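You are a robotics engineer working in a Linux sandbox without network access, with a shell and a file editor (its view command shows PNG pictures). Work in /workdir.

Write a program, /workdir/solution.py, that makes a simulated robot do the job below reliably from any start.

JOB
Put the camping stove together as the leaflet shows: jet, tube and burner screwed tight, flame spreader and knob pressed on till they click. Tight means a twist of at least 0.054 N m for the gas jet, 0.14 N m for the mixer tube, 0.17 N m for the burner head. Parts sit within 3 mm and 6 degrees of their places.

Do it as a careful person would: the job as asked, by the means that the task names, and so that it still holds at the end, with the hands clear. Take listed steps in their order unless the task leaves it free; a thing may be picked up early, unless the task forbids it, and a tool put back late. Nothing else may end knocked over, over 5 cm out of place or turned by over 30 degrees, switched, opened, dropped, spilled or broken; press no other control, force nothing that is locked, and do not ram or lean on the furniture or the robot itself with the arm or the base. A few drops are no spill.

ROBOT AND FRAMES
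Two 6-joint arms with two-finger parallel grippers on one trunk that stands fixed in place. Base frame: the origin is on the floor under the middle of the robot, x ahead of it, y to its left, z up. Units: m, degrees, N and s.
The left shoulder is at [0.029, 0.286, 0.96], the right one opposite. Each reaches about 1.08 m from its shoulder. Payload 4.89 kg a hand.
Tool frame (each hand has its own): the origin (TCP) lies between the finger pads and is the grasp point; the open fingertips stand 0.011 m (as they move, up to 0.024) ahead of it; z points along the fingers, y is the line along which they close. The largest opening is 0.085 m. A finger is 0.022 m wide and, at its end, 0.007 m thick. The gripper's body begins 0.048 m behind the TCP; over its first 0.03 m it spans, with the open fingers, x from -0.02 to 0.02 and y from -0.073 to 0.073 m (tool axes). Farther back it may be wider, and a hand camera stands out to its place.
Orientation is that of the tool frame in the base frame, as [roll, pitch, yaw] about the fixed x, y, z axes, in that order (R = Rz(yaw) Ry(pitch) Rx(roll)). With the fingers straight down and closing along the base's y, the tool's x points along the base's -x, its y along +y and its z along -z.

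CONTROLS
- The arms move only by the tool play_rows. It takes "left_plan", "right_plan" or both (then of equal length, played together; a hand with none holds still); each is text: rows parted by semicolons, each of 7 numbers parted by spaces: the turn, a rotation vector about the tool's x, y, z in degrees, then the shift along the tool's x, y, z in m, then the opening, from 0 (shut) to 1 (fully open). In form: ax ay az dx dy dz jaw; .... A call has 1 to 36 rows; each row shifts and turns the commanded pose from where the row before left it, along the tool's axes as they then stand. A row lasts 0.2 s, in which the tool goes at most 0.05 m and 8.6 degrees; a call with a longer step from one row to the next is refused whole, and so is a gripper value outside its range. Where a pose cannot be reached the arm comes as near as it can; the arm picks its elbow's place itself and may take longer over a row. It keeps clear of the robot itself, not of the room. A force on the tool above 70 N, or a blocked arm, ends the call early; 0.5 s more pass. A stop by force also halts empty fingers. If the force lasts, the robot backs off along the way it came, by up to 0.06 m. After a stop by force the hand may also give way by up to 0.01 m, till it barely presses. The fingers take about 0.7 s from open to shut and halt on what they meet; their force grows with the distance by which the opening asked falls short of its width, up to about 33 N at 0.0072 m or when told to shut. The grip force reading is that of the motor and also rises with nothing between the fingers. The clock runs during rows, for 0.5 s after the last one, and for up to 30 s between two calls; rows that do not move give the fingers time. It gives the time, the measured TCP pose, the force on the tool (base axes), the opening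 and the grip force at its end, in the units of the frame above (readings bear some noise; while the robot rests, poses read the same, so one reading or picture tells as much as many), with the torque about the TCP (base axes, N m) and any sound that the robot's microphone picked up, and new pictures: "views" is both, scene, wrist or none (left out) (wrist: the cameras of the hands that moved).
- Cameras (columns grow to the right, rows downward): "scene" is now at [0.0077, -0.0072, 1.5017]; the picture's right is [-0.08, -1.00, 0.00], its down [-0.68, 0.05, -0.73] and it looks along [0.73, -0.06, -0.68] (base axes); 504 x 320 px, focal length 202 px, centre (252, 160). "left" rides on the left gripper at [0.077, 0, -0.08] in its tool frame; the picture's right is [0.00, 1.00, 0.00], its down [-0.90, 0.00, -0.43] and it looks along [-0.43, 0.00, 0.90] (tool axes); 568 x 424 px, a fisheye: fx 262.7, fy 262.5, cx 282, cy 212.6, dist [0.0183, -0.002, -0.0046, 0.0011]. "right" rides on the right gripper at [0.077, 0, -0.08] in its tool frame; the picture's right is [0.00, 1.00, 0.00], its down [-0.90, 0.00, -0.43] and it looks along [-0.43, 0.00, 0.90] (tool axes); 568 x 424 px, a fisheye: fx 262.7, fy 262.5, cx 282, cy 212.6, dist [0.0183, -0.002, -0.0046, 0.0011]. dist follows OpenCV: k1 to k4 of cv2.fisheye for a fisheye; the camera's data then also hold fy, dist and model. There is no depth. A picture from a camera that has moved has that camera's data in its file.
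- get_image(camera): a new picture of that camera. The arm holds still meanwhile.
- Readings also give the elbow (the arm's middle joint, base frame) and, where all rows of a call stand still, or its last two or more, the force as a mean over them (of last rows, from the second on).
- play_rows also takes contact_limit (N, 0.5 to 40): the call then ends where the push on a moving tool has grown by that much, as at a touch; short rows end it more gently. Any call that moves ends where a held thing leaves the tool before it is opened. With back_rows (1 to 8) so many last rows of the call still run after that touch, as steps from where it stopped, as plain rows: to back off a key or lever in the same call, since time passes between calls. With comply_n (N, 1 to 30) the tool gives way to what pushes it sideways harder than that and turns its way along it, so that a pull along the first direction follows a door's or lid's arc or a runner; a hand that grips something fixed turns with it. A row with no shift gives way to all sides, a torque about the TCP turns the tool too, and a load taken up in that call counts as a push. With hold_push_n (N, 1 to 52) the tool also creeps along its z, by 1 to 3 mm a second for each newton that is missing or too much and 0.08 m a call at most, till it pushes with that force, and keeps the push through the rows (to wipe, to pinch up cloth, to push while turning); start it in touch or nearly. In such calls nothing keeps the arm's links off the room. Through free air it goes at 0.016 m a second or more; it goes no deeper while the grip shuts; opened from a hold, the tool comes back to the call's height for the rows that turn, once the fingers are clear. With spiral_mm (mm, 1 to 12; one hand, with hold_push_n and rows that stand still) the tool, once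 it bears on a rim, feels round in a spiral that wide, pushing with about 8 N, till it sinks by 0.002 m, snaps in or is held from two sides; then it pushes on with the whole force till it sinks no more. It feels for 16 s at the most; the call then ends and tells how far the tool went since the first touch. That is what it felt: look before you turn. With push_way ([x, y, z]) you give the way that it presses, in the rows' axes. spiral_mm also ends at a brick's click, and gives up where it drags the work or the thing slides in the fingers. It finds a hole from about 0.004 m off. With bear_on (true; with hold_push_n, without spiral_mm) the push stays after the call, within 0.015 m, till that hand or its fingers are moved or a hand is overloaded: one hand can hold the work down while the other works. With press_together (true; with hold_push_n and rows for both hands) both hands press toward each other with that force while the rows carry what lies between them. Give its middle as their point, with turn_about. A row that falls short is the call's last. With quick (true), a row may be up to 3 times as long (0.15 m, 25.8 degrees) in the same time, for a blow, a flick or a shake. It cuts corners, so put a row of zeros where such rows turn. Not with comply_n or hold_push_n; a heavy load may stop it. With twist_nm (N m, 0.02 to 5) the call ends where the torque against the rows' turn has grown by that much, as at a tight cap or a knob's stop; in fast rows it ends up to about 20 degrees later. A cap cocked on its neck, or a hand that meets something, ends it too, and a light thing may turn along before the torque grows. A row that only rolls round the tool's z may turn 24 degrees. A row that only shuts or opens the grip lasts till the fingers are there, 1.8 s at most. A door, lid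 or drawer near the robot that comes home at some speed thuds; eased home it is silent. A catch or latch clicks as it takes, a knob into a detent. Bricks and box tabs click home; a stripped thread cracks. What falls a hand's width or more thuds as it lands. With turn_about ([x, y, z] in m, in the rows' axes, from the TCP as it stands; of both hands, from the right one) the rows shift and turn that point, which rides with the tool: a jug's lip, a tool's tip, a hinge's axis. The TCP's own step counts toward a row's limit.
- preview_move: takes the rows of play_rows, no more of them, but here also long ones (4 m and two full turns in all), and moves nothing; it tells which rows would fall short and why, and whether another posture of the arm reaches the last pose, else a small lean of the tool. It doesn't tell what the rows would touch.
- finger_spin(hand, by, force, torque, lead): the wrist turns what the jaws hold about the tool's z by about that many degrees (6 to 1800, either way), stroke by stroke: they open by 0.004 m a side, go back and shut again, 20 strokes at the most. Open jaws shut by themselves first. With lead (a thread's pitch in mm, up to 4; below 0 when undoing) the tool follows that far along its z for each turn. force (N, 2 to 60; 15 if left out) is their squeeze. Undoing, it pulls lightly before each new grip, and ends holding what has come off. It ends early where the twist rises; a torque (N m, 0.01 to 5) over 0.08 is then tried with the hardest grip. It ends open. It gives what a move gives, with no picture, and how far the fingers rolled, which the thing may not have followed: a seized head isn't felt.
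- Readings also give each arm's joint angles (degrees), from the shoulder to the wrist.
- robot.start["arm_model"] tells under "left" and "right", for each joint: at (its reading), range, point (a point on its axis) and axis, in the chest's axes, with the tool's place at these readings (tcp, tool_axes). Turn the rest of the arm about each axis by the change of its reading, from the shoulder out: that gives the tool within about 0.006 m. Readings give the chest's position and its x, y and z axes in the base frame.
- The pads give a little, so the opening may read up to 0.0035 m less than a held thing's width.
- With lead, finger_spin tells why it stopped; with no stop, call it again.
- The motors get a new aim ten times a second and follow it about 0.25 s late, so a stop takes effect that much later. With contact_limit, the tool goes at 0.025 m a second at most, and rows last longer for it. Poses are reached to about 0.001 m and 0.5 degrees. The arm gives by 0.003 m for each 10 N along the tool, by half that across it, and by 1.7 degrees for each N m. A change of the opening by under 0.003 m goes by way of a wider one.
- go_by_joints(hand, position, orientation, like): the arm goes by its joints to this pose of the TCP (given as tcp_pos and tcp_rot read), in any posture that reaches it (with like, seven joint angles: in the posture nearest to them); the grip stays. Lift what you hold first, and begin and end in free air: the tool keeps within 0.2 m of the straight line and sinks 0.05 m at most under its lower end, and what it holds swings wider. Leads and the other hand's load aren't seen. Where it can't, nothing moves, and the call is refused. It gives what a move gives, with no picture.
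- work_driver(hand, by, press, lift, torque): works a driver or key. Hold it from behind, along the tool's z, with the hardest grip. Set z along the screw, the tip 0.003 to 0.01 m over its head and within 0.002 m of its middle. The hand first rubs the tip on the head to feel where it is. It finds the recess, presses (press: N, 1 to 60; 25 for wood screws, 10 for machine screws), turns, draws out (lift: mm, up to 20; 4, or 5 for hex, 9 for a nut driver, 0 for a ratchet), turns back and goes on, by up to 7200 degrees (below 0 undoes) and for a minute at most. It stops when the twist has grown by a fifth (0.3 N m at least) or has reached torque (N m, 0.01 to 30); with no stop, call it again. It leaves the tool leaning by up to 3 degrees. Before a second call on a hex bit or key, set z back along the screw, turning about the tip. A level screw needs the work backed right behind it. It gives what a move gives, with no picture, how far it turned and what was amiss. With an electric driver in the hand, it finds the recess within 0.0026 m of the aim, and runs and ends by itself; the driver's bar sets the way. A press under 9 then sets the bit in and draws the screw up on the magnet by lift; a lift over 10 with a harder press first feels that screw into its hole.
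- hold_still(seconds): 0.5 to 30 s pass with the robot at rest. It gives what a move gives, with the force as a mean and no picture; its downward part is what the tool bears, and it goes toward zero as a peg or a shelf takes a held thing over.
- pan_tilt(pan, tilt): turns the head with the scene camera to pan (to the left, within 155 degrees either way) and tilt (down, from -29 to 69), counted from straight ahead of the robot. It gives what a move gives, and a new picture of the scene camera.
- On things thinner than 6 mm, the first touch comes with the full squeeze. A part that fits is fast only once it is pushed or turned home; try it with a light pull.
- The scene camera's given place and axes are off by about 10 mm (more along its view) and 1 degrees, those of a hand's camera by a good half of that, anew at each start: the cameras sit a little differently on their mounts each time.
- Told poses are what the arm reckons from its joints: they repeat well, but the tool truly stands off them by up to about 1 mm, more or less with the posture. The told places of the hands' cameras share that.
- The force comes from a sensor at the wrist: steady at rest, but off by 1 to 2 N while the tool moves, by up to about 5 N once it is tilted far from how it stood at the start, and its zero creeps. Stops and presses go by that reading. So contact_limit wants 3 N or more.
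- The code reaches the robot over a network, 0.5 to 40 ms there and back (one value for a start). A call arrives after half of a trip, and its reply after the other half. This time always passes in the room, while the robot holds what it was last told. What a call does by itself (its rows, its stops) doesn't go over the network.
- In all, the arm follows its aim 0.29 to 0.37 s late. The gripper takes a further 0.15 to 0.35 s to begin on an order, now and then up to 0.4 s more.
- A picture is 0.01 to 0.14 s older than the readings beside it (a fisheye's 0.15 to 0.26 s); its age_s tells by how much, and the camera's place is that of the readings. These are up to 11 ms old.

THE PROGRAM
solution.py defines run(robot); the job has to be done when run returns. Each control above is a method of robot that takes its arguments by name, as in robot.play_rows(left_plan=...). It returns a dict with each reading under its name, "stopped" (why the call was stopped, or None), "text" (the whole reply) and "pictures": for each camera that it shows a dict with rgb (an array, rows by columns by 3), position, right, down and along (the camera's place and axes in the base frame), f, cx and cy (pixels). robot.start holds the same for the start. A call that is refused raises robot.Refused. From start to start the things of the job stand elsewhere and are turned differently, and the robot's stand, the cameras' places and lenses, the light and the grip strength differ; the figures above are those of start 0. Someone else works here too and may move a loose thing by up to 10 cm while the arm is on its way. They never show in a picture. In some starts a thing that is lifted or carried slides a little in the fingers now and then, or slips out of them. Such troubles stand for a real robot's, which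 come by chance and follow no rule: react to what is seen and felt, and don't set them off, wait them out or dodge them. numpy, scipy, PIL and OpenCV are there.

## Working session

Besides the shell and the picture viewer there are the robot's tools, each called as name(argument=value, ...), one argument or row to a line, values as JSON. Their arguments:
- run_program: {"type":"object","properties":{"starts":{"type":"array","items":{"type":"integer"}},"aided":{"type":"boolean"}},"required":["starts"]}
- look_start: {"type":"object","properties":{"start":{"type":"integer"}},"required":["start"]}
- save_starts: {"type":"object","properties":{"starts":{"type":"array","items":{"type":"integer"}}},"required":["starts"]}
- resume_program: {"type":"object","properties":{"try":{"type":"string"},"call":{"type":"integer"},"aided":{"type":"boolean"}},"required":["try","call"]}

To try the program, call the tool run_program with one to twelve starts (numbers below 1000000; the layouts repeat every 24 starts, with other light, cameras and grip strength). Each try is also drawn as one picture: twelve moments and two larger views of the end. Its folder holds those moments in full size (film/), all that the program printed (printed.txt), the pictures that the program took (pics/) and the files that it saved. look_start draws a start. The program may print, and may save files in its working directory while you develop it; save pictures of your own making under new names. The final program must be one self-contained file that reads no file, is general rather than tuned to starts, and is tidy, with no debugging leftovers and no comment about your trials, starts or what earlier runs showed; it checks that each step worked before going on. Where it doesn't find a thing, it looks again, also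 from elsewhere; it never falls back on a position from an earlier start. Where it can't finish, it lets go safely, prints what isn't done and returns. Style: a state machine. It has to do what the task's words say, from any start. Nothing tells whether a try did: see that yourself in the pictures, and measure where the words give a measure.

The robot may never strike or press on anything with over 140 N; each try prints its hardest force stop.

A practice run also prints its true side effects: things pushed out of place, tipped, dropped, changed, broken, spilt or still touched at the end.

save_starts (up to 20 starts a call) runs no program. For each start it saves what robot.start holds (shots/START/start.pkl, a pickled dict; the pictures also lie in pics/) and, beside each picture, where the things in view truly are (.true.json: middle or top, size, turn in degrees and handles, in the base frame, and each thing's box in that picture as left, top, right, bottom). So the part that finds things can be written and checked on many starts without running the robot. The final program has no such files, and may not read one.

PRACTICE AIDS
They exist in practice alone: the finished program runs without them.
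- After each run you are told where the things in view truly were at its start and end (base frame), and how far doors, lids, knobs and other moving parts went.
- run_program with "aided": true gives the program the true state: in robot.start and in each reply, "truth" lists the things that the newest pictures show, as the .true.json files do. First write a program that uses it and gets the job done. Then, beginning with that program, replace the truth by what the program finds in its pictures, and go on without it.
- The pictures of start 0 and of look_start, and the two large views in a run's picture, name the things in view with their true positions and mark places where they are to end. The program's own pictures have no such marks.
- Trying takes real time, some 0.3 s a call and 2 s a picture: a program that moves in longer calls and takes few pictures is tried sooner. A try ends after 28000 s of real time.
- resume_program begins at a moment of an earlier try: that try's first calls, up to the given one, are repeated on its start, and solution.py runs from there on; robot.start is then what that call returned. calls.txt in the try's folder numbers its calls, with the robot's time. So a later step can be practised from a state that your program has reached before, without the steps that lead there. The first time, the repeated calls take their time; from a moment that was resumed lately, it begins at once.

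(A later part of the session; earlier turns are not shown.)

```bash
cd /workdir/dev; cat view.py motion.py debug.py
```

```text
# ---------------------------------------------------------------- pictures

CAMERA_PLACE = np.array([0.077, 0.0, -0.08])
CAMERA_AXES = np.array([[0, 1, 0], [-0.9026, 0, -0.4305], [-0.4305, 0, 0.9026]]).T
FIXED = 1e-5


def sample(image, uv):
    flat = uv.reshape(len(uv), -1, 2).astype(np.float32)
    values = cv2.remap(image, flat, None, cv2.INTER_LINEAR, borderMode=cv2.BORDER_CONSTANT)
    return values.reshape(uv.shape[:-1] + image.shape[2:])


def warmth(tone):
    return np.log(tone[..., 0] / tone[..., 2])


class Mount(Thing):
    """A camera's place in its tool frame, and the colour in which it sees the board."""

    def __init__(self):
        super().__init__(None, CAMERA_PLACE, CAMERA_AXES)
        self.grey = np.full(3, 120, np.float32)


class View:
    """A picture of a hand's camera."""

    def __init__(self, picture, tcp, width, mount):
        told = np.array([picture['right'], picture['down'], picture['along']]).T
        self.hand = pose(tcp, Rotation.from_matrix(told @ CAMERA_AXES.T).as_matrix())
        self.mount, self.width = mount, width
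        self.focal = np.array([picture['f'], picture['fy']])
        self.centre = np.array([picture['cx'], picture['cy']]) - 0.5
        self.bend = np.append(picture['dist'][::-1], 1)
        self.rgb = cv2.GaussianBlur(np.asarray(picture['rgb'], np.float32), (0, 0), 0.6)
        self.unmask()

    def unmask(self):
        """Marks as free all that the lens shows beside the gripper."""
        circle = cv2.circle(np.zeros(self.rgb.shape[:2], np.uint8), np.int32(self.centre), int(1.05 * self.focal[0]), 1, -1)
        self.frame = self.free = np.pad(circle[3:-3], ((3, 3), (0, 0)))
        for shape in gripper_pieces(round(self.width / MM)):
            self.mask(self.hand.carry(Thing(shape)))

    def mask(self, thing):
        outline = cv2.convexHull(np.int32(self.project(thing.skin(4 * MM))))
        self.free = cv2.polylines(cv2.fillConvexPoly(self.free.copy(), outline, 0), [outline], True, 0, 5)

    @property
    def eye(self):
        return self.hand.world(self.mount.p)

    def project(self, points):
        q = (points - self.eye) @ (self.hand.R @ self.mount.R)
        off = np.hypot(q[..., 0], q[..., 1]) + 1e-12
        angle = np.minimum(np.arctan2(off, q[..., 2]), 1.5)
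        return self.centre + self.focal * q[..., :2] * (angle * np.polyval(self.bend, angle ** 2) / off)[..., None]

    def tone(self, uv):
        """Colours relative to the grey of the board."""
        return (sample(self.rgb, uv) + 3) / self.mount.grey

    def shows(self, points, held=False):
        return sample(self.frame if held else self.free, self.project(points)) > 0

    def find_edges(self, points, tangents, reach, wood=False):
        """For model edges: how far across them (pixels) the picture has one, how clearly, and pixels per metre."""
        uv = self.project(points)
        slope = np.stack([self.project(points + 1e-5 * e) - uv for e in np.eye(3)], axis=-1) / 1e-5
        run = unit(np.einsum('nij,nj->ni', slope, tangents))
        across = run[:, ::-1] * (1, -1)
        steps = np.arange(-reach - 1, reach + 1.01, 0.5)
        strip = uv[:, None, None] + steps[:, None, None] * across[:, None, None] + np.array([[-1], [0], [1]]) * run[:, None, None]
        line = self.tone(strip).mean(axis=2)
        if wood:
            rise = np.maximum(warmth(line[:, :-2]) - warmth(line[:, 2:]), 0)
        else:
            rise = np.linalg.norm(line[:, 2:] - line[:, :-2], axis=-1) / (line[:, 1:-1].mean(axis=-1) + 0.3)
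        before, here, after = rise[:, :-2], rise[:, 1:-1], rise[:, 2:]
        clear = here ** 2 / (here ** 2 + 0.06 ** 2) * (here >= before) * (here > after)
        best = np.argmax(np.sqrt(here) * clear * np.exp(-(steps[2:-2] / reach) ** 2), axis=1)
        before, here, after, clear = (a[np.arange(len(uv)), best] for a in (before, here, after, clear))
        offset = steps[2:-2][best] + 0.25 * np.clip((after - before) / (2 * here - before - after + 1e-9), -1, 1)
        return offset, clear, np.einsum('ni,nij->nj', across, slope)


def adjust(leeway, sights, reaches):
    """Moves things and camera mounts till the model's edges lie on those of the pictures; gives the share that do.

    `leeway` tells for each thing or mount that may move how far it may be off (3 shifts, 3 turns).
    `sights` are (view, thing, held) triples: a held thing's place is in the tool frame.
    """
    slots = {thing: slice(6 * k, 6 * k + 6) for k, thing in enumerate(leeway)}
    stiffness = np.concatenate([1 / np.square(v) for v in leeway.values()])
    moved, models = np.zeros(len(stiffness)), []
    for view, thing, held in sights:
        eye = thing.local(view.mount.p if held else view.eye)
        models.append(thing.shape.edges(eye, 1.5 * np.linalg.norm(eye) / view.focal[0]))
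    for reach in reaches:
        blocks = []
        for (view, thing, held), (points, tangents) in zip(sights, models):
            frame = view.hand if held else Thing(None)
            arms, points = points @ thing.R.T, frame.world(thing.world(points))
            offset, clear, slope = view.find_edges(points, tangents @ (frame.R @ thing.R).T, reach, thing.shape is MAT)
            rows = np.zeros((len(points), len(moved)))
            if thing in slots:
                rows[:, slots[thing]] = np.hstack([slope @ frame.R, np.cross(arms, slope @ frame.R)])
            if view.mount in slots:
                rows[:, slots[view.mount]] = -np.hstack([slope @ view.hand.R, np.cross(points - view.eye, slope) @ view.hand.R])
            shown = view.shows(points, held)
            blocks.append((rows[shown], offset[shown], clear[shown]))
        rows, offset, clear = map(np.concatenate, zip(*blocks))
        step = np.zeros(len(moved))
        for _ in range(4):
            weight = clear / (1 + ((offset - rows @ step) / (0.15 * reach + 0.25)) ** 2) ** 2
            step = np.linalg.solve(rows.T * weight @ rows + np.diag(stiffness), rows.T @ (weight * offset) - stiffness * moved)
        moved += step
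        for thing, slot in slots.items():
            after = thing.moved(step[slot][:3], np.degrees(step[slot][3:]))
            thing.p, thing.R = after.p, after.R
    return weight.sum() / (len(weight) + 20)


def fitted(thing, views, leeway, reaches, held=False):
    """A thing moved to where the views show it, and the share of its edges that they bear out."""
    thing = thing.moved()
    return thing, adjust({thing: leeway}, [(view, thing, held) for view in views], reaches)


# ---------------------------------------------------------------- arms

class Arm:
    """One arm: what it can reach, its moves in the base frame, and its camera."""

    UPPER_AND_FOREARM, WRIST_LINK, WRIST_TO_TCP, WRIST_OFFSET = 0.8168, 0.1002, 0.2419, 0.134
    MOST_ROLL = 173

    def __init__(self, robot, name):
        self.robot, self.name, self.mount = robot, name, Mount()
        self.sign = 1 if name == 'left' else -1
        self.shoulder = np.add(robot.start['chest position'], robot.start['arm_model'][name]['point'][0])
        self.home = self.posed(np.array([0.52, 0.45 * self.sign, 1.0]), -UP, 0)
        self.reply, self.heard = robot.start, ''
        self.offset = np.zeros(3)   # from where the arm reckons its tool to where it is
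        self.opening, self.aim = FULL_OPENING, self.pose()

    def read(self, what):
        return np.array(self.reply[f'{self.name}_{what}'])

    def pose(self):
        return pose(self.read('tcp_pos') + self.offset, Rotation.from_euler('xyz', self.read('tcp_rot'), degrees=True).as_matrix())

    def wrist(self, p, z):
        """The wrist's middle, the heading of the plane in which the arm folds, and the way of the link between."""
        middle = p - self.WRIST_TO_TCP * z
        out = middle - self.shoulder
        plane = bearing(out) + self.sign * np.degrees(np.arcsin(np.minimum(self.WRIST_OFFSET / np.hypot(out[..., 0], out[..., 1]), 1)))
        return middle, plane, unit(np.cross(z, heading(plane + 90)))

    def slack(self, at):
        """How much farther the arm could stretch at a pose."""
        middle, plane, link = self.wrist(at.p, at.axis)
        out = middle - self.WRIST_LINK * link - self.shoulder
        return self.UPPER_AND_FOREARM - np.hypot(dot(out, heading(plane)), out[..., 2])

    def roll(self, at):
        link = self.wrist(at.p, at.axis)[2]
        return np.degrees(np.arctan2(dot(at.R[..., 1], link), -dot(at.R[..., 0], link)))

    def posed(self, p, z, roll):
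        """The pose with the TCP at p, the fingers along z and the wrist at this roll."""
        link, angle = self.wrist(p, z)[2], np.radians(roll)[..., None]
        x = -np.cos(angle) * link - np.sin(angle) * np.cross(z, link)
        z = np.broadcast_to(z, x.shape)
        return pose(np.broadcast_to(p, x.shape), np.stack([x, np.cross(z, x), z], axis=-1))

    def between(self, start, end, share):
        return self.posed(start.p + (end.p - start.p) * share, unit(start.axis + (end.axis - start.axis) * share),
                          self.roll(start) + (self.roll(end) - self.roll(start)) * share)

    def line(self, start, end, step):
        """Poses from start to end that are no more than a row apart."""
        turn = abs(self.roll(end) - self.roll(start)) + angle_between(start.axis, end.axis)
        count = max(int(np.linalg.norm(end.p - start.p) / step + turn / 12), 1)
        while True:
            poses = [self.between(start, end, k / count) for k in range(count + 1)]
            if all(np.linalg.norm(turn_of(a.R.T @ b.R)) < 8.3 and np.linalg.norm(b.p - a.p) < 1.2 * step for a, b in zip(poses, poses[1:])):
                return poses[1:]
            count += 1

    def follow(self, poses, rest=1, opening=None, **options):
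        """Steps through closely spaced poses, perhaps opening on the way; tells whether a touch or a twist stopped it."""
        rows = []
        for count, at in enumerate([*poses, *[None] * rest]):
            self.opening = opening if opening and count >= len(poses) // 3 else self.opening
            step = self.aim.see(at or self.aim)
            rows.append(' '.join(f'{v:.6f}' for v in (*turn_of(step.R), *step.p, np.clip(self.opening / FULL_OPENING, 0, 1))))
            self.aim = at or self.aim
        for first in range(0, len(rows), 36):
            self.reply = self.robot.play_rows(**{self.name + '_plan': ';'.join(rows[first:first + 36])}, **options)
            self.heard += ''.join(line for line in self.reply['text'].split('\n') if 'heard' in line)
            stopped = self.reply['stopped'] or ('out of reach' if 'out of reach' in self.reply['text'] else None)
            if stopped:
                self.aim = self.pose()
                if 'as was asked' not in stopped and 'amount asked' not in stopped:
                    raise Trouble(f'{self.name} arm: {stopped}')
                return True
        if np.linalg.norm(self.pose().p - self.aim.p) > 0.002:
            self.aim = self.pose()
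        return False

    def move(self, goal, step=0.035, **options):
        return self.follow(self.line(self.aim, goal, step), **options)

    def settle(self, goal, point=np.zeros(3)):
        """Goes to a pose, and mends the aim till a point of the tool is just over its place."""
        self.move(goal, step=0.008, rest=2)
        for _ in range(3):
            miss = goal.world(point) - self.pose().world(point)
            if np.linalg.norm(miss[:2]) < 0.3 * MM:
                break
            self.follow([self.aim.moved(0.8 * miss)], rest=2)

    def feel(self, goal, force=5):
        """Creeps to a pose, or till it touches something."""
        self.move(goal, step=0.004, rest=0, contact_limit=force)

    def swing(self, degrees, centre, rest=0, **options):
        """Carries the tool clockwise round an upright line."""
        count = int(abs(degrees) / 8.4) + 1
        return self.follow([self.aim.moved(turn=-UP * degrees * (k + 1) / count, about=centre) for k in range(count)], rest, **options)

    def pushing(self, force):
        """The options that keep up a push straight down."""
        return dict(hold_push_n=force, push_way=list(-UP @ self.aim.R))

    def twist(self, centre):
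        """The torque on the tool about an upright line, against a clockwise turn."""
        return (self.read('wrist_torque') + np.cross(self.pose().p - centre, self.read('wrist_force')))[2]

    def grip(self, opening):
        self.opening = opening
        self.follow([])

    def holds(self, part):
        return self.opening + 1.2 * MM < self.read('width') < part.width + 3 * MM

    def release(self, opening, pressed):
        """Eases off a push, and opens."""
        self.follow([self.aim.moved(pressed * UP)], rest=0)
        self.grip(opening)
        self.aim = self.pose()

    def look(self):
        self.reply = self.robot.get_image(camera=self.name)
        return View(self.reply['pictures'][self.name], self.pose().p, float(self.read('width')), self.mount)

    def look_round(self, rolls):
        views = []
        for roll in rolls:
            turn = roll - self.roll(self.aim)
            count = int(abs(turn) / 22) + 1
            self.follow([self.aim.moved(turn=self.aim.axis * turn * (k + 1) / count) for k in range(count)], rest=3)
            views.append(self.look())
        return views


def first_sight(views, arms):
    """Finds the board, and by it how the cameras sit and how far each arm is off; gives the bench."""
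    board = find_board(views)
    if not board:
        raise Trouble('the board is not to be seen')
    leeway = {board: [0.03, 0.03, 1e-4, FIXED, FIXED, 0.1], **{arm.mount: [0.012] * 6 for arm in arms}}
    adjust(leeway, [(view, board, False) for view in views], (30, 20, 12, 8, 5, 3))
    for view in views:
        view.unmask()
    own = {arm: [view for view in views if view.mount is arm.mount] for arm in arms}
    mats = {arm: calibrate(own[arm], board) for arm in arms}
    board = Thing(MAT, np.mean([mat.p for mat in mats.values()], axis=0), spin(np.mean([bearing(mat.R[:, 0]) for mat in mats.values()])))
    for arm in arms:
        arm.offset = board.p - mats[arm].p
        for hand in (arm.aim, *(view.hand for view in own[arm])):
            hand.p = hand.p + arm.offset
    return Bench(board, find_leaflet(views, board))


import pickle, time, traceback, os
np.set_printoptions(precision=2, suppress=True, linewidth=220)
LOG=open('log.txt','w')
def log(*a):
    print(*a,file=LOG,flush=True)
KNOWN=('time_s','left_','right_','chest','head pan','left joints','right joints','stopped')
TRUTH={}; REC=[]; NOW={'state':'','job':None,'n':0,'pics':0}
def note(r):
    for t in r.get('truth') or []: TRUTH[t['name']]=t
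class Spy:
    def __init__(s,robot):
        s.r=robot; s.start=robot.start; s.Refused=robot.Refused; note(robot.start)
    def __getattr__(s,name):
        def f(**kw):
            try: r=getattr(s.r,name)(**kw)
            except s.Refused as e: log('REFUSED',name,e,kw); raise
            NOW['n']+=1; note(r)
            h='left' if 'left_plan' in kw or kw.get('hand')=='left' else 'right' if 'right_plan' in kw or kw.get('hand')=='right' else None
            if h and name!='preview_move':
                o=' '.join(f'{k[:4]}={v:.3g}' for k,v in kw.items() if not k.endswith('plan') and k!='push_way')
                ex=' | '.join(l for l in r['text'].split('\n') if not l.startswith(KNOWN))
                j=lambda k:','.join(str(v) for v in r[h+'_'+k])
                log(f"  #{NOW['n']} {h[0].upper()} {r['time_s']} n{kw[h+'_plan'].count(';')+1} {o} p={j('tcp_pos')} r={j('tcp_rot')} F={j('wrist_force')} Tz={r[h+'_wrist_torque'][2]} w={r[h+'_width']}",(r['stopped'] or '').replace('the force on the tool changed by as much as was asked','TOUCH').split(';')[0][:110],ex[:200])
            return r
        return f
def pr(t): return t and (t.p.copy(),t.R.copy())
def _state(name):
    f=getattr(Job,name)
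    def g(s):
        NOW.update(state=name,job=s); t0=time.process_time()
        log(f"@{name} #{NOW['n']} {s.step.part.name if s.bench and len(s.bench.done)<12 else ''} {s.arm.name}")
        try: return f(s)
        except s.troubles as e: log('TROUBLE',name,e); raise
        finally:
            if time.process_time()-t0>8: log(f'  cpu {time.process_time()-t0:.0f}')
    g.__name__=name; setattr(Job,name,g)
for _n in 'begin survey choose inspect pick set_down insert check screw press recover finish'.split(): _state(_n)
def _after(owner,name,tell):
    f=owner[name] if isinstance(owner,dict) else getattr(owner,name)
    def g(*a,**k):
        r=f(*a,**k)
        try: tell(r,*a,**k)
        except Exception: log(traceback.format_exc())
        return r
    owner.__setitem__(name,g) if isinstance(owner,dict) else setattr(owner,name,g)
def tilt(t): return round(float(angle_between(t.axis,UP)))
def _look(v,arm):
    j=NOW['job']; b=j.bench; c=dict(arm.reply['pictures'][arm.name]); c['png']=cv2.imencode('.png',c.pop('rgb'),[cv2.IMWRITE_PNG_COMPRESSION,1])[1]
    REC.append(dict(n=NOW['n'],state=NOW['state'],hand=arm.name,pic=c,tcp=v.hand.p.copy(),width=v.width,mount=pr(arm.mount),grey=arm.mount.grey,truth=arm.reply.get('truth'),held=pr(j.held),
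        step=b and len(b.done),board=b and pr(b.board),stove=b and pr(b.stove),loose=b and {STEPS.index(k):pr(t) for k,t in b.loose.items()},leaflet=b and pr(b.fixtures[0])))
    with open('views.pkl','ab') as f: pickle.dump(REC.pop(),f)
_after(Arm,'look',_look)
def _plan(m,s,roughly=False):
    log('  plan'+' rough'*roughly, m and f"{m.arm.name} c{m.cost:.1f} tilt {180-tilt(m.pick.at)}/{180-tilt(m.put.at)} roll {m.arm.roll(m.pick.at):.0f}/{m.arm.roll(m.put.at):.0f} open {m.pick.opening*1000:.0f}/{m.put.opening*1000:.0f} held {m.pick.at.see(m.pick.thing).p*1000} to {m.socket.way if m.socket else ('down',m.put.thing.p*1000,tilt(m.put.thing))}")
_after(Job,'plan',_plan)
def _refit(r,b,step,views,doubt):
    t=b.loose[step]; log('  refit',r,t.middle*1000,'tilt',tilt(t),'score %.2f'%(score(t,views,b.board)/t.shape.usual),TRUTH.get(t.shape.name) and (TRUTH[t.shape.name]['centre'],TRUTH[t.shape.name]['tilt']))
_after(Bench,'refit',_refit)
_after(Bench,'refit_stove',lambda r,b,views:log('  stove',b.stove.p*1000,'yaw %.1f'%bearing(b.stove.R[:,0]),'share %.2f'%fitted(b.stove,views,[1e-5]*6,(2,))[1],TRUTH.get('stove base') and (TRUTH['stove base']['centre'],TRUTH['stove base']['yaw'])))
_after(Bench,'find_parts',lambda r,b,views:log('  found',b.board.p*1000,' '.join(f'{k.part.name[-4:]}{np.int32(t.middle*1000)}t{tilt(t)}' for k,t in b.loose.items() if k.part.round)))
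_after(Bench,'still_there',lambda r,b,t,v:log('  still',r,'%.2f'%(score(t,[v],b.board)/t.shape.usual),'shown %.2f'%v.shows(t.skin(3*MM)).mean()))
_after(Bench,'is_seated',lambda r,b,step,v:log('  seated',r,TRUTH.get(step.part.name) and [TRUTH[step.part.name][k] for k in('centre','tilt','foot_top_z')]))
_after(globals(),'in_hand',lambda r,h,v:log('  in hand',(r.p-h.p)*1000,turn_of(r.R@h.R.T)))
_after(Job,'lower',lambda r,s,put,rise,offset=0:log('  LOWER',s.held.shape.name,'offset',offset*1000,'miss',(s.arm.pose().carry(s.held).p-put.thing.p)*1000,'push',r[1]))
_after(globals(),'plan_strokes',lambda r,*a:log('  strokes',r and (r[0].name,180-tilt(r[1].at),round(float(r[0].roll(r[1].at))),r[2],r[1].opening)))
def run(robot):
    t0=time.time()
    try: Job(Spy(robot)).run()
    except Exception: log(traceback.format_exc()); raise
    finally: log('END',NOW['n'],'calls',round(time.time()-t0),'s real',round(time.process_time()),'cpu')
```

```bash
cd /workdir/dev; cat see.py
```

```text
# ---------------------------------------------------------------- finding things

BENCH_HEIGHT = 0.75
BENCH_X, BENCH_Y = (0.48, 1.2), (-0.6, 0.6)


def bench_grid(cell, z):
    x, y = np.meshgrid(np.arange(*BENCH_X, cell), np.arange(*BENCH_Y, cell), indexing='ij')
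    return np.stack([x, y, np.full_like(x, z)], axis=-1)


def view_weights(views, grid):
    """Each view's share in the points of a grid; the nearest views count most."""
    weights = np.float32([view.shows(grid) / np.linalg.norm(grid - view.eye, axis=-1) ** 2 for view in views])
    return weights / (weights.sum(axis=0) + 1e-6)


def warmth_from_above(views, grid):
    return sum(weight * warmth(view.tone(view.project(grid))) for weight, view in zip(view_weights(views, grid), views))


def best_match(image, grid, pattern):
    """Where on the bench a pattern, given as a function of x and y, fits a top view best."""
    window = np.moveaxis(np.mgrid[-64:65, -64:65], 0, -1) * (grid[1, 0, 0] - grid[0, 0, 0])
    best = -np.inf, None, None
    for yaw in np.arange(-40, 41, 1.5):
        kernel = pattern(*np.moveaxis(window @ spin(yaw)[:2, :2], -1, 0))
        kernel = (kernel > 0) / np.sum(kernel > 0) - (kernel < 0) / np.sum(kernel < 0)
        score = cv2.filter2D(image, -1, np.float32(kernel))
        if score.max() > best[0]:
            best = score.max(), grid[np.unravel_index(score.argmax(), score.shape)], spin(yaw)
    return best


def find_board(views):
    """The kit's board: a grey rectangle with wood all round it."""
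    def pattern(x, y):
        outside = np.maximum(np.abs(x) - MAT_HALF[0], np.abs(y) - MAT_HALF[1])
        return outside * (np.abs(outside) < 0.03)

    grid = bench_grid(0.005, BENCH_HEIGHT)
    score, p, R = best_match(warmth_from_above(views, grid), grid, pattern)
    return Thing(MAT, p, R) if score > 0.15 else None


def find_leaflet(views, board):
    """The foot of the leaflet: white paper behind a strip of wood."""
    grid = bench_grid(0.004, board.p[2] - BOARD_THICKNESS)
    paper = ramp(warmth_from_above(views, grid), 0.5, 0.3) * (board.local(grid)[..., 0] > 0.13)
    _, p, R = best_match(paper, grid, lambda x, y: np.where((x > 0) & (np.abs(y) < 0.21), 1, -1) * (np.abs(x) < 0.014) * (np.abs(y) < 0.24))
    return Thing(LEAFLET, p, R)


def calibrate(views, board):
    """Finds where one camera truly sits on its hand; gives the board as that hand sees it."""
    mount, fingers = views[0].mount, Thing(OPEN_FINGERS)
    mat = Thing(MAT, board.p, board.R)
    spots = mat.world(lifted(np.mgrid[-0.11:0.11:0.02, -0.23:0.23:0.02].reshape(2, -1).T, 0))
    mount.grey = mount.grey * np.median(np.vstack([view.tone(view.project(spots))[view.shows(spots)] for view in views]), axis=0)
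    level = [0.002, 0.002, 0.005, 0.002, 0.002, 0.003]
    sights = [(view, mat, False) for view in views] + [(view, fingers, True) for view in views]
    adjust({mount: [0.005] * 6, mat: level}, sights, (4, 3, 2))
    pegs, base = Thing(PEGS, mat.p, mat.R), Thing(BASE, mat.world(np.array([0.005, 0, 0])), mat.R)
    sights += [(view, thing, False) for view in views for thing in (pegs, base)]
    adjust({mount: [0.005] * 6, mat: level, pegs: level, base: level}, sights, (3, 2, 2))
    return mat


def likeness(material, view, tone, grid, board):
    """How much a view's colours at a grid of points look like a material and unlike what lies behind, from 0 to 1."""
    red, blue = np.log(tone[..., 0] / tone[..., 1]), np.log(tone[..., 2] / tone[..., 1])
    light = np.log(tone.mean(axis=-1))
    if material == 'brass':
        return ramp(-blue - 0.5 * red, 0.35, 0.6) * ramp(red, 0.8, 0.6)
    if material == 'red':
        return ramp(red + 0.3 * blue, 0.3, 0.7)
    if material == 'blue':
        return ramp(blue - red, 0.3, 0.8)
    if material == 'black':
        return ramp(light, -0.55, -1.0) * ramp(np.abs(red - blue), 0.7, 0.4)
    plain = ramp(red - blue, 0.52, 0.3) * ramp(red - blue, -0.15, -0.05)
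    rays = grid - view.eye
    behind = view.eye + rays * (board.p[2] - view.eye[2]) / np.minimum(rays[..., 2:], -MM)
    on_mat = np.all(np.abs(board.local(behind)[..., :2]) < MAT_HALF + 2 * MM, axis=-1)
    if material == 'white':
        return plain * np.where(on_mat, ramp(red - blue, 0.03, 0.1), 1) * ramp(light, -0.35, 0.1)
    blur = 2 * MM / np.linalg.norm(grid[1, 0] - grid[0, 0])
    busy = cv2.GaussianBlur(np.abs(light - cv2.GaussianBlur(light, (0, 0), blur)), (0, 0), blur)
    return plain * np.where(on_mat, np.maximum(ramp(red - blue, 0.03, 0.1), ramp(busy, 0.02, 0.05)), 1) * ramp(light, -1.2, -0.8)


class Window:
    """A square of cells that faces an eye. Its features: edge direction (two channels) and likeness."""

    def __init__(self, eye, centre, cell, size):
        self.eye, self.centre, self.cell, self.size = eye, centre, cell, size
        self.axes, self.distance = axes_along(unit(centre - eye)), np.linalg.norm(centre - eye)

    def cells(self, points):
        q = (points - self.eye) @ self.axes
        return q[..., :2] / q[..., 2:] * self.distance / self.cell + self.size / 2

    def read(self, view, material, board):
        steps = (np.arange(2 * self.size) + 0.5 - self.size) * self.cell / 2
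        grid = self.centre + steps[:, None, None] * self.axes[:, 0] + steps[:, None] * self.axes[:, 1]
        tone = view.tone(view.project(grid))
        du, dv = np.gradient(np.log(tone + 0.25), self.cell / 2 * view.focal[0] / self.distance, axis=(0, 1))
        cosine, sine = np.sum(dv ** 2 - du ** 2, axis=-1), -2 * np.sum(du * dv, axis=-1)
        scale = np.sum(du ** 2 + dv ** 2, axis=-1) ** 0.5
        scale = 1 / (scale * (scale + 0.15) + 1e-6)
        features = np.dstack([cosine * scale, sine * scale, likeness(material, view, tone, grid, board)])
        return cv2.resize(np.float32(features * view.shows(grid)[..., None]), (self.size,) * 2, interpolation=cv2.INTER_AREA)

    def draw(self, thing):
        """What `read` should give for a thing, weighted so that their product is a score."""
        def splat(points, weights=None):
            return np.histogram2d(*self.cells(points).T, 2 * self.size, [(0, self.size)] * 2, weights=weights)[0]

        points, tangents = thing.shape.edges(thing.local(self.eye), self.cell / 2)
        run = self.cells(thing.world(points + tangents * self.cell / 2)) - self.cells(thing.world(points))
        twice = (run @ (1, 1j)) ** 2 / (np.linalg.norm(run, axis=1) + 1e-9)
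        edges = cv2.GaussianBlur(np.dstack([splat(thing.world(points), part) for part in (twice.real, twice.imag)]), (0, 0), 1.3)
        inside = cv2.morphologyEx(np.float32(splat(thing.skin(round(self.cell / 2, 4))) > 0), cv2.MORPH_CLOSE, np.ones((3, 3)))
        around = cv2.dilate(inside, disc(6)) - inside
        colour = inside - around * inside.sum() / around.sum()
        features = np.dstack([edges / np.linalg.norm(edges), 0.6 * colour / np.linalg.norm(colour)])
        return cv2.resize(np.float32(features), (self.size,) * 2, interpolation=cv2.INTER_AREA) / 8


CELLS_TO_RIM, PATTERN_SIZE = 11, 28
DIRECTIONS = np.array([spin(turn) @ spin(tilt, 'y') @ UP for tilt in range(0, 181, 9)
                       for turn in np.linspace(0, 360, int(40 * np.sin(np.radians(tilt))) + 1, endpoint=False)])


@cache
def patterns(part):
    """How a part looks with its axis along each of the DIRECTIONS, in a window's axes."""
    window = Window(-0.2 * UP, np.zeros(3), part.span / CELLS_TO_RIM, PATTERN_SIZE)
    drawn, result = {}, []
    for axis in DIRECTIONS:
        tilt, turn = round(np.degrees(np.arccos(axis[2]))), bearing(axis)
        if tilt not in drawn:
            drawn[tilt] = window.draw(part.posed(np.zeros(3), window.axes @ spin(tilt, 'y') @ UP))
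        turned = cv2.warpAffine(drawn[tilt], cv2.getRotationMatrix2D((PATTERN_SIZE / 2 - 0.5,) * 2, turn, 1), (PATTERN_SIZE,) * 2)
        result.append((turned @ spin(2 * turn).T).ravel())
    return np.float32(result)


def best_views(views, point, count):
    """The nearest views that show the space round a point."""
    cloud = point + 0.015 * DIRECTIONS[::20]
    return sorted((view for view in views if view.shows(cloud).mean() > 0.6),
                  key=lambda view: np.linalg.norm(view.eye - point) / view.shows(cloud).mean())[:count]


def search(part, views, spot, radius, board):
    """Likely poses of a part that rests near a spot, the best first."""
    cell = part.span / CELLS_TO_RIM
    table, drop = board.p[2] - BOARD_THICKNESS, part.drop(DIRECTIONS)
    sideways, heights = np.arange(-radius, radius, cell), np.arange(drop.min() - MM, drop.max() + 0.015, max(cell, 0.0015))
    middles = np.stack(np.meshgrid(spot[0] + sideways, spot[1] + sideways, table + heights), axis=-1).reshape(-1, 3)
    total = np.zeros((len(DIRECTIONS), len(middles)), np.float32)
    for view in views:
        shifts = 2 * int((radius + 0.008) / cell) + 1
        window = Window(view.eye, middles.mean(axis=0), cell, PATTERN_SIZE + shifts - 1)
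        patches = np.lib.stride_tricks.sliding_window_view(window.read(view, part.material, board), (PATTERN_SIZE, PATTERN_SIZE, 3))
        scores = patterns(part)[np.argmax(DIRECTIONS @ window.axes @ DIRECTIONS.T, axis=1)] @ patches.reshape(shifts ** 2, -1).T
        total += scores[:, np.clip(np.int32(np.round(window.cells(middles) - PATTERN_SIZE / 2)), 0, shifts - 1) @ (shifts, 1)]
    total *= np.abs(middles[:, 2] - drop[:, None] - table - 0.0065) < 0.0085
    best, found = total.max(axis=1), []
    while len(found) < 4:
        k = best.argmax()
        found.append((best[k] / len(views), part.posed(middles[total[k].argmax()], DIRECTIONS[k])))
        best[DIRECTIONS @ DIRECTIONS[k] > 0.85] = -1
    return found


def score(thing, views, board):
    """How well the pictures bear out a thing's place."""
    windows = [Window(view.eye, thing.middle, thing.shape.span / CELLS_TO_RIM / 1.5, 42) for view in views]
    return np.mean([np.sum(w.read(view, thing.shape.material, board) * w.draw(thing)) / 1.5 for w, view in zip(windows, views)])


def clashes(thing, other):
    """Whether a part can't be there, because another thing is."""
    if other.shape.material == thing.shape.material and thing.shape is not JET:
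        if np.linalg.norm(thing.middle - other.middle) < max(thing.shape.radius, other.shape.radius):
            return True
    return other.shape.holds(other.local(thing.skin(2 * MM))).mean() > 0.12


class TopView:
    """The table round the board as some views show it."""

    CELL = 0.002

    def __init__(self, views, board):
        self.views, self.board = views, board
        self.grid = board.p + np.moveaxis(np.mgrid[-0.28:0.24:self.CELL, -0.48:0.48:self.CELL, 0.002:0.003:1], 0, -1)[:, :, 0]
        tones = [view.tone(view.project(self.grid)) for view in views]
        self.layers = list(zip(views, tones, view_weights(views, self.grid)))
        wood = np.uint8(sum(weight * warmth(tone) for _, tone, weight in self.layers) > 0.45)
        wood[np.all(np.abs(board.local(self.grid)[..., :2]) < MAT_HALF + 0.006, axis=-1)] = 1
        pieces = cv2.connectedComponents(cv2.morphologyEx(wood, cv2.MORPH_OPEN, np.ones((7, 7))))[1]
        outline = cv2.convexHull(cv2.findNonZero(np.uint8(pieces == pieces[tuple(self.cells(board.p))])))
        self.table = cv2.fillConvexPoly(np.zeros_like(wood), outline, 1) * (sum(weight > 0 for _, _, weight in self.layers) > 1)

    def cells(self, points):
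        return np.clip(np.int32((points[..., :2] - self.grid[0, 0, :2]) / self.CELL + 0.5), 0, np.subtract(self.grid.shape[:2], 1))

    def candidates(self, part, others):
        """Spots where the colours suggest a part."""
        like = sum(weight * likeness(part.material, view, tone, self.grid, self.board) for view, tone, weight in self.layers)
        taken = np.zeros_like(self.table)
        for other in others:
            taken[tuple(self.cells(other.skin(4 * MM if other.shape is LEAFLET else 2 * MM)).T)] = 1
        free = self.table * (1 - cv2.dilate(cv2.morphologyEx(taken, cv2.MORPH_CLOSE, np.ones((7, 7))), np.ones((3, 3))))
        inner, outer = (cv2.GaussianBlur(like * free, (0, 0), size * part.radius / self.CELL) for size in (0.7, 1.6))
        peaks, spots = (inner - outer) * free, []
        while len(spots) < 6 and peaks.max() > 0.03:
            spots.append(self.grid[np.unravel_index(peaks.argmax(), peaks.shape)])
            peaks[np.linalg.norm(self.grid - spots[-1], axis=-1) < 0.012 + part.radius] = 0
        return spots


def ground(board, points):
    """The height of the board or the table under points."""
    on_board = np.all(np.abs(board.local(points)[..., :2]) < BOARD_HALF, axis=-1)
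    return board.p[2] - BOARD_THICKNESS * ~on_board


def resting(part, spot, tilt=0, way=0):
    axis = spin(way) @ spin(tilt, 'y') @ UP
    return part.posed(spot + part.drop(axis) * UP, axis)


def refine(thing, views, board):
    """Fits a guess to the pictures, freely and as it would rest on level ground; gives the better fit after its score."""
    part = thing.shape
    free, _ = fitted(thing, views, [0.003] * 3 + [0.15] * 3, (3, 2, 2))
    fits = [(score(free, views, board), free)]
    for tilt, bonus in ((0, 0.025), (part.lying, 0.015), (180, 0.005)):
        if abs(angle_between(thing.axis, UP) - tilt) < 30:
            level = resting(part, np.append(thing.middle[:2], ground(board, thing.middle)), tilt, bearing(thing.axis))
            level, _ = fitted(level, views, [0.003, 0.003, 0.0007, FIXED, FIXED, 0.15], (4, 3, 2, 2))
            fits.append((score(level, views, board) + bonus, level))
    return best_of(fits)


def polish(fit, views, board):
    """Tries the neighbours of a tilted part's fit, till none is better."""
    while abs(fit[1].axis[2]) < 0.999:
        value, thing = fit
        starts = [thing.moved(shift=way * 2 * MM) for way in (*thing.R.T, *-thing.R.T)]
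        starts += [thing.moved(turn=way * 7, about=thing.middle) for way in (*thing.R.T[:2], *-thing.R.T[:2])]
        fit = best_of([fit] + [refine(start, views, board) for start in starts])
        if fit[0] < value + 0.01:
            break
    return fit


def guesses(part, spots, views, board, others):
    """Fitted places for a part near these (spot, radius) pairs, after their scores."""
    rough = []
    for spot, radius in spots:
        seen = best_views(views, spot, 6)
        if len(seen) > 1:
            found = [(value, thing, seen) for value, thing in search(part, seen, spot, radius, board)]
            rough += [guess for guess in found if guess[0] > 0.75 * found[0][0] and not any(clashes(guess[1], other) for other in others)]
    least = 0.6 * max([0.2] + [value for value, _, _ in rough])
    return [refine(thing, seen, board) for value, thing, seen in rough if value > least]


def in_hand(held, views):
    """Where a part sits between the pads."""
    return held


class Bench:
    """What is known of the table: the board with its fixtures, the stove so far, and where each step's part lies."""

    SEARCH_ORDER = (COLLAR, KNOB, GUARD, WICK), (DISH, BURNER), (SPREADER, TUBE), (JET,)

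    def __init__(self, board, leaflet):
        self.board, self.stove, self.done = board, None, ()
        self.fixtures = [leaflet, board.carry(Thing(PEGS)), board.carry(Thing(HOLDERS))]
        self.loose = {step: board.carry(Thing(SUPPORT, place * MM)) for step, place in zip(STEPS[-3:], HOLDER_PLACES[::-1])}

    def things(self, but=None):
        return [*self.fixtures, self.stove, *(thing for step, thing in self.loose.items() if step is not but)]

    def terrain(self, but=None):
        return Terrain(self.board, self.things(but))

    def mark_done(self, step):
        self.done += (step,)
        self.stove = self.stove.carry(Thing(stove_shape(self.done)))
        self.loose.pop(step)

    def find_stove(self, views):
        """Looks all over the board for the base: a dark star."""
        def pattern(x, y):
            return np.where(BASE.holds(np.dstack([x, y, np.full_like(x, 6 * MM)])), 1, -1) * (np.hypot(x, y) < 0.09)

        grid = bench_grid(0.002, self.board.p[2] + 0.01)
        light = sum(weight * view.tone(view.project(grid)).mean(axis=-1) for weight, view in zip(view_weights(views, grid), views))
        _, p, R = best_match(ramp(light, 0.9, 0.5) * (ground(self.board, grid) == self.board.p[2]), grid, pattern)
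        self.stove = Thing(stove_shape(self.done), np.append(p[:2], self.board.p[2]), R)
        self.refit_stove(views)

    def refit_stove(self, views):
        self.stove.p[2] = self.board.p[2]
        stove, share = fitted(self.stove, views, [0.003, 0.003, 0.0004, FIXED, FIXED, 0.05], (6, 4, 3, 2, 2))
        if share < 0.1:
            raise Trouble('the stove is not where it was')
        self.stove = stove

    def refit(self, step, views, doubt):
        """Finds a part's place exactly, in close views; tells whether it is there. With each doubt, less will do."""
        part, thing = step.part, self.loose[step]
        if part is SUPPORT:
            return fitted(thing, views, [0.5 * MM] * 3 + [0.04] * 3, (8, 5, 3, 2, 2))[1] > 0.12
        fit = best_of(guesses(part, [(thing.middle, 0.012)], views, self.board, self.things(step)))
        if fit[0] < max(0.56 - 0.05 * doubt, 0.4) * part.usual:
            return False
        thing = polish(fit, views, self.board)[1]
        self.loose[step] = part.posed(thing.middle, -thing.axis) if part in (WICK, COLLAR) and thing.axis[2] < 0 else thing
        return True

    def still_there(self, thing, view):
        """Whether a last picture bears out a part's place, as far as it shows it."""
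        if thing.shape is SUPPORT or view.shows(thing.skin(3 * MM)).mean() < 0.5:
            return True
        return score(thing, [view], self.board) > 0.35 * thing.shape.usual

    def is_seated(self, step, views):
        return True

    def find_parts(self, views):
        """Looks all over the table for the round parts that are still loose."""
        top = TopView(views, self.board)
        self.loose = {step: thing for step, thing in self.loose.items() if step.part is SUPPORT}
        for group in self.SEARCH_ORDER:
            found, others = [], self.things()
            for step in STEPS:
                if step.part in group and step not in self.done:
                    spots = [(spot, 0.012) for spot in top.candidates(step.part, others)]
                    spots += [(other.middle, 0.02) for other in others if step.part is JET and other.shape in (DISH, GUARD)]
                    found += [(value / step.part.usual, step, thing) for value, thing in guesses(step.part, spots, views, self.board, others)]
            for value, step, thing in sorted(found, key=lambda guess: -guess[0]):
                if value > 0.35 and step not in self.loose and not any(clashes(thing, other) for other in self.things()):
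                    self.loose[step] = thing
```

```bash
cd /workdir/dev; cat plan.py
```

```text
# ---------------------------------------------------------------- planning

HOVER = 0.035
STEEPEST = 66
FAIR_COST = 10


@cache
def hand_points(*openings):
    """Points on the fingertips, on the fingers and on the rest of the hand, over these openings (mm)."""
    ends, fingers = [], []
    for opening in openings:
        skin = np.vstack([piece.skin(3 * MM) for piece in gripper_pieces(opening)[:2]])
        near_end = skin[:, 2] > finger_reach(opening * MM) - MM
        ends.append(skin[near_end])
        fingers.append(skin[~near_end][::2])
    return np.vstack(ends), np.vstack(fingers), np.vstack([piece.skin(10 * MM) for piece in (WRIST, *gripper_pieces(max(openings))[2:])])


class Terrain:
    """The heights of all that stands on the table, widened by various margins."""

    CORNER, SIZE = np.array([0.4, -0.7]), np.array([1000, 1400])

    def __init__(self, board, things):
        self.board = board
        heights = np.full(self.SIZE, board.p[2] - BOARD_THICKNESS, np.float32)
        outline = board.world(lifted(np.array(box(-1, 1, -1, 1)) * BOARD_HALF, 0))
        cv2.fillConvexPoly(heights, np.column_stack(self.cells(outline)[::-1]), board.p[2])
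        for thing in things:
            points = thing.skin(3 * MM if thing.shape is LEAFLET else MM)
            np.maximum.at(heights, self.cells(points), points[:, 2])
        self.bare = cv2.morphologyEx(heights, cv2.MORPH_CLOSE, disc(2)) + 0.0004
        self.snug = cv2.dilate(self.bare, disc(1)) + 0.0004
        self.close = cv2.dilate(self.snug, disc(1)) + 0.0004
        self.ample = cv2.dilate(self.close, disc(6)) + 0.003
        self.wide = np.kron(cv2.dilate(self.ample[::10, ::10], disc(6)), np.ones((10, 10), np.float32))

    def cells(self, points):
        cells = np.clip(np.int32((points[..., :2] - self.CORNER) / MM + 0.5), 0, self.SIZE - 1)
        return cells[..., 0], cells[..., 1]

    def over(self, heights, at, points):
        """How high the lowest of some points of the tool is over the heights, for one pose or many."""
        points = points @ np.swapaxes(at.R, -1, -2) + at.p[..., None, :]
        return np.min(points[..., 2] - heights[self.cells(points)], axis=-1, initial=np.inf)

    def over_wrist(self, arm, at):
        middle, plane, link = arm.wrist(at.p, at.axis)
        knee = middle - arm.WRIST_LINK * link
        joints = np.array([middle, knee, knee + arm.sign * arm.WRIST_OFFSET * heading(plane + 90)])
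        return np.min(joints[..., 2] - self.wide[self.cells(joints)], axis=0) - 0.07

    def headroom(self, arm, at, opening, load=None):
        """How far the arm's end, with its load, could sink before it comes near anything."""
        points = [*hand_points(round(opening / MM)), *([load.skin(4 * MM)] if load else [])]
        return np.minimum(self.over(self.ample, at, np.vstack(points)), self.over_wrist(arm, at))


@cache
def grasps(part):
    """Ways to take a part between the pads: their costs, and the tool's poses in the part's frame."""
    tip, (low, high) = finger_reach(part.width), part.band
    line = along(low * UP, high * UP, 0.5 * MM)
    skin = part.skin(2 * MM)
    wider = skin[np.abs(skin[:, 1]) > part.width / 2 + 0.6 * MM]
    found = []
    for lean in (*range(-170, -60, 10), *range(-60, 61, 4), *range(70, 181, 10)):
        R = spin(lean, 'y') @ np.diag([-1, 1, -1])
        for aside in np.array([0, -3, 3, -6, 6, -9, 9, -11.5, 11.5]) * MM:
            for depth in (high - low) / 2 + np.array([-6, -4.5, -3, -2, -1, 0, 1, 2, 4, 6]) * MM:
                at = pose((low + high) / 2 * UP - R @ (aside, 0, tip - depth), R)
                on_line, on_wider = at.local(line), at.local(wider)
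                within = np.minimum(0.011 - np.abs(on_line[:, 0]), tip - on_line[:, 2])
                held = np.mean(ramp(within, 0, 0.0002 + 0.002 * abs(R[2, 0])))
                if held * (high - low) > 0.003 and not np.any((np.abs(on_wider[:, 0]) < 0.012) & (on_wider[:, 2] < tip + MM)):
                    cost = 3 * (1 - held) + abs(aside) / 0.008 + abs(depth - (high - low) / 2) / 0.015
                    found.append((cost + min(abs(lean), 60) / 40, at.p, R))
    costs, p, R = map(np.array, zip(*found))
    return costs, pose(p, R)


def approach(at):
    """The way up between the pads."""
    return unit(UP - at.R[..., 1] * at.R[..., 2:, 1])


def hover(at, share=1):
    return pose(at.p + share * HOVER * approach(at), at.R)


def poses_round(thing, grasp):
    """The tool's poses for grasps, all round a thing."""
    turns = thing.R @ spin(np.arange(0, 360, 10 if thing.shape.round else 180))
    return pose(thing.p + np.einsum('tij,...j->...ti', turns, grasp.p), turns @ grasp.R[..., None, :, :])


def strain(arm, poses, terrain):
    """What poses cost an arm; infinite where it can't take them."""
    costs = np.full(poses.p.shape[:-1], np.inf)
    steep = angle_between(poses.axis, -UP) < STEEPEST
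    at = poses[steep]
    slack, roll = np.minimum(arm.slack(at) - 0.004, arm.slack(hover(at))), np.abs(arm.roll(at))
    apart = np.minimum(*(np.linalg.norm(p[:, :2] - arm.home.p[:2] * (1, -1), axis=1) for p in (at.p, arm.wrist(at.p, at.axis)[0])))
    tilt = angle_between(at.axis, -UP)
    cost = tilt / 60 + (tilt / 50) ** 4 + np.abs(at.R[:, 2, 1]) * 2 + roll / 1000 + 0.3 * ramp(slack, 0.03, 0.005)
    costs[steep] = np.where((slack > 0.005) & (roll < arm.MOST_ROLL) & (apart > 0.3) & (terrain.over_wrist(arm, at) > 0), cost, np.inf)
    return costs


def crowding(part, poses, strains, terrain):
    """Adds to the strains of poses what the surroundings cost; also gives how wide the fingers may open at each."""
    def clear(chosen, room, tight, wide):
        ends, fingers, rest = hand_points(round(part.width / MM), round((part.width + 2 * room) / MM))
        for heights, points in ((tight, ends), (wide, rest), (tight, fingers)):
            for share in (0, 0.4):
                chosen = chosen[terrain.over(heights, hover(poses[chosen], share), points) > 0] if len(chosen) else chosen
        return chosen

    costs, openings = np.full(len(strains), np.inf), np.zeros(len(strains))
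    possible = clear(np.flatnonzero(np.isfinite(strains)), 0.002, terrain.bare, terrain.bare)
    costs[possible], openings[possible] = strains[possible] + 5, part.width + 0.004
    for room, penalty, tight, wide in ((0.006, 0, terrain.close, terrain.ample), (0.003, 0.5, terrain.close, terrain.ample),
                                       (0.003, 2, terrain.snug, terrain.close)):
        free = clear(possible, room, tight, wide)
        costs[free], openings[free] = strains[free] + penalty, part.width + 2 * room
        possible = np.setdiff1d(possible, free)
    return costs, openings


@dataclass
class Stop:
    """Where a thing is at one end of a move, the tool's pose there, and how wide the fingers may open."""

    thing: Thing
    at: Thing
    opening: float


@dataclass
class Move:
    """A way to take a thing from where it is to a goal; `socket` is the step whose place on the stove that is, if any."""

    cost: float
    arm: Arm
    pick: Stop
    put: Stop
    socket: Step = None


def plan_move(thing, goals, arms, terrain, favourite=None):
    """The best move of a thing to one of the goals, or None."""
    part, best = thing.shape, None
    costs, grasp = grasps(part)
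    picks = poses_round(thing, grasp)
    for arm in arms:
        pick_strains = strain(arm, picks, terrain)
        for goal in goals:
            puts = poses_round(goal, grasp)
            put_strains = strain(arm, puts, terrain)
            fixed = costs + 0.3 * (arm is not favourite)
            bounds = fixed + pick_strains.min(axis=1) + put_strains.min(axis=1)
            for k in np.argsort(bounds):
                if bounds[k] >= (best.cost - 0.05 if best else np.inf):
                    break
                pick_costs, pick_openings = crowding(part, picks[k], pick_strains[k], terrain)
                if np.isinf(pick_costs.min()):
                    continue
                put_costs, put_openings = crowding(part, puts[k], put_strains[k], terrain)
                totals = fixed[k] + pick_costs[:, None] + put_costs + (0 if part.round else [[0, np.inf], [np.inf, 0]])
                i, j = np.unravel_index(totals.argmin(), totals.shape)
                if totals[i, j] < (best.cost if best else np.inf):
                    best = Move(totals[i, j], arm, Stop(thing, picks[k, i], pick_openings[i]), Stop(goal, puts[k, j], put_openings[j]))
    return best


def free_spots(part, terrain, near, arms):
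    """Places on the board with room for a part and the fingers; those close by and easy for both arms come first."""
    board = terrain.board
    spots = board.world(lifted(np.mgrid[-0.1:0.101:0.02, -0.22:0.221:0.02].reshape(2, -1).T, 0))
    rings = np.vstack([(part.span + 0.012) * share * heading(np.arange(0, 360, 15)) for share in (0.25, 0.5, 0.75, 1)])
    flat = np.all(np.abs(terrain.ample[terrain.cells(spots[:, None] + rings)] - board.p[2] - 0.004) < MM, axis=1)
    spots = spots[flat]
    reach = np.min([arm.slack(arm.posed(spots + 0.06 * UP, -UP, 0)) for arm in arms], axis=0)
    cost = 4 * np.maximum(0.02 - reach, 0) + np.linalg.norm(spots - near, axis=1) + 2 * (terrain.wide[terrain.cells(spots)] - board.p[2])
    chosen = []
    for spot in spots[np.argsort(cost)]:
        if all(np.linalg.norm(spot - other) > 0.07 for other in chosen):
            chosen.append(spot)
    return chosen[:4]


def plan_by_way_of(thing, stands, goal, arms, terrain, favourite):
    """The first of two moves that take a thing to a stand and on to a goal, at the cost of the harder one; or None."""
    options = []
    for stand in stands:
        second = plan_move(stand, [goal], arms, terrain)
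        first = second and plan_move(thing, [stand], arms, terrain, favourite)
        if first:
            options.append((-first.cost - second.cost, replace(first, cost=max(first.cost, second.cost))))
    return best_of(options)[1]


def plan_set_down(thing, goal, arms, terrain, favourite, most):
    """A move that stands a round part on the board, or lays it there, and costs less than `most` with what follows."""
    part = thing.shape
    for spot in free_spots(part, terrain, thing.p, arms):
        upright, lying = resting(part, spot), [resting(part, spot, part.lying, way) for way in range(0, 360, 60)]
        options = [plan_by_way_of(thing, [upright], goal, arms, terrain, favourite)]
        if not options[0] or options[0].cost > FAIR_COST:
            options.append(plan_by_way_of(thing, lying, goal if part is JET else upright, arms, terrain, favourite))
        move = min(filter(None, options), key=lambda option: option.cost, default=None)
        if move and move.cost < most - 1:
            return move
    return None


def plan_support(bench, step, arms, favourite, choose):
    """The next move of a support: into its slot, or else into a stand in which the hand can take it the other way round.

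    With `choose`, the step is given the support that is easiest to bring.
    """
    goal, options = bench.stove.carry(step.place(step.loose)), []
    later = STEPS[STEPS.index(step) + 1:]
    for relay in (False, True):
        for owner in (step, *later) if choose else (step,):
            thing, terrain = bench.loose[owner], bench.terrain(owner)
            stands = {other: bench.stove.carry(other.place(other.loose)) for other in later} | {None: thing.moved(turn=180 * UP)}
            for socket, stand in stands.items() if relay else [(step, goal)]:
                move = plan_by_way_of(thing, [stand], goal, arms, terrain, favourite) if relay else plan_move(thing, [goal], arms, terrain, favourite)
                if move:
                    options.append((-move.cost + 9 * (np.linalg.norm(thing.p - goal.p) < 0.11), owner, replace(move, socket=socket)))
        if options:
            _, owner, move = best_of(options)
            bench.loose[step], bench.loose[owner] = bench.loose[owner], bench.loose[step]
            return move
    return None


def plan_strokes(thing, arms, terrain, favourite):
    """For screwing in a standing part: the arm, where a stroke starts and how many degrees it lasts; or None."""
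    best = np.inf, None
    costs, grasp = grasps(thing.shape)
    poses = poses_round(thing, grasp)
    for arm in arms:
        strains = strain(arm, poses, terrain)
        fixed = costs + 0.3 * (arm is not favourite)
        bounds = fixed + strains.min(axis=1) + 0.5
        for k in np.argsort(bounds):
            if bounds[k] >= best[0]:
                break
            (cost, openings), rolls = crowding(thing.shape, poses[k], strains[k], terrain), arm.roll(poses[k])
            for first in np.flatnonzero(np.isfinite(cost)):
                ahead = (first - np.arange(31)) % 36
                count = np.argmin(np.append(np.isfinite(cost[ahead]) & (rolls[ahead] >= rolls[first]), False))
                stroke = (count - 1) // 6 * 60
                total = fixed[k] + cost[ahead[:count]].mean() + 120 / stroke if stroke else np.inf
                if total < best[0]:
                    best = total, (arm, Stop(thing, poses[k, first], openings[ahead[:count]].min()), stroke)
    return best[1]


def viewpoint(arm, point, terrain):
    """A pose from which the open hand can roll round with its camera on a point, or None."""
    best = np.inf, None
    for lean in range(0, 50, 6):
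        z = spin(bearing(point - arm.shoulder)) @ spin(-lean, 'y') @ -UP
        for back in np.arange(0.07, 0.22, 0.015):
            at = arm.posed(point - back * z, z, np.arange(-120, 121, 20))
            if arm.slack(at).min() > 0.012 and terrain.headroom(arm, at, FULL_OPENING).min() > 0.012:
                best = min(best, (back + 0.0015 * lean, arm.posed(point - back * z, z, 0)), key=lambda pair: pair[0])
                break
    return best[1]


def other_side(arm, at, load, terrain):
    """A pose for a second look: the wrist rolled far round, and raised as its load needs."""
    side = arm.posed(at.p, at.axis, arm.roll(at) - np.copysign(140, arm.roll(at)))
    side = side.moved(max(0.008 - terrain.headroom(arm, side, load.shape.width, load), 0) * UP)
    return side if arm.slack(side) > 0.003 else at


def route(arm, goal, terrain, opening, load=None, step=0.035):
    """Poses that lead to a goal, passing low over what is in the way and leaning the tool where the arm is too short."""
    line = [arm.aim, *arm.line(arm.aim, goal, 0.012)]
    p, z, rolls = np.array([at.p for at in line]), np.array([at.axis for at in line]), np.array([arm.roll(at) for at in line])
    gone = np.cumsum([0, *(np.linalg.norm(np.diff(p[:, :2], axis=0), axis=1) + np.abs(np.diff(rolls)) * 0.001)])
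    for _ in range(4):
        lack = np.maximum(0.014 - terrain.headroom(arm, arm.posed(p, z, rolls), opening, load), 0)
        slope = 0.7 * np.maximum(np.abs(gone - gone[:, None]) - 0.025, 0)
        p[:, 2] = np.maximum(p[:, 2], np.max(np.where(lack > 0, p[:, 2] + lack, 0) - slope, axis=1))
        for _ in range(3):
            short = np.maximum(0.004 - arm.slack(arm.posed(p, z, rolls)), 0)
            z = unit(z + (short / arm.WRIST_TO_TCP)[:, None] * heading(bearing(p - arm.shoulder)))
    corners = [arm.posed(*corner) for corner in zip(p, z, rolls)]
    poses = arm.line(arm.aim, corners[0], 0.02)
    for corner, after in zip(corners[1:], [*corners[2:], None]):
        if not after or np.linalg.norm(after.p - poses[-1].p) > step or np.linalg.norm(turn_of(poses[-1].R.T @ after.R)) > 8.3:
            poses += arm.line(poses[-1], corner, step)
    return poses + poses[-1:] + arm.line(poses[-1], goal, 0.02)
```

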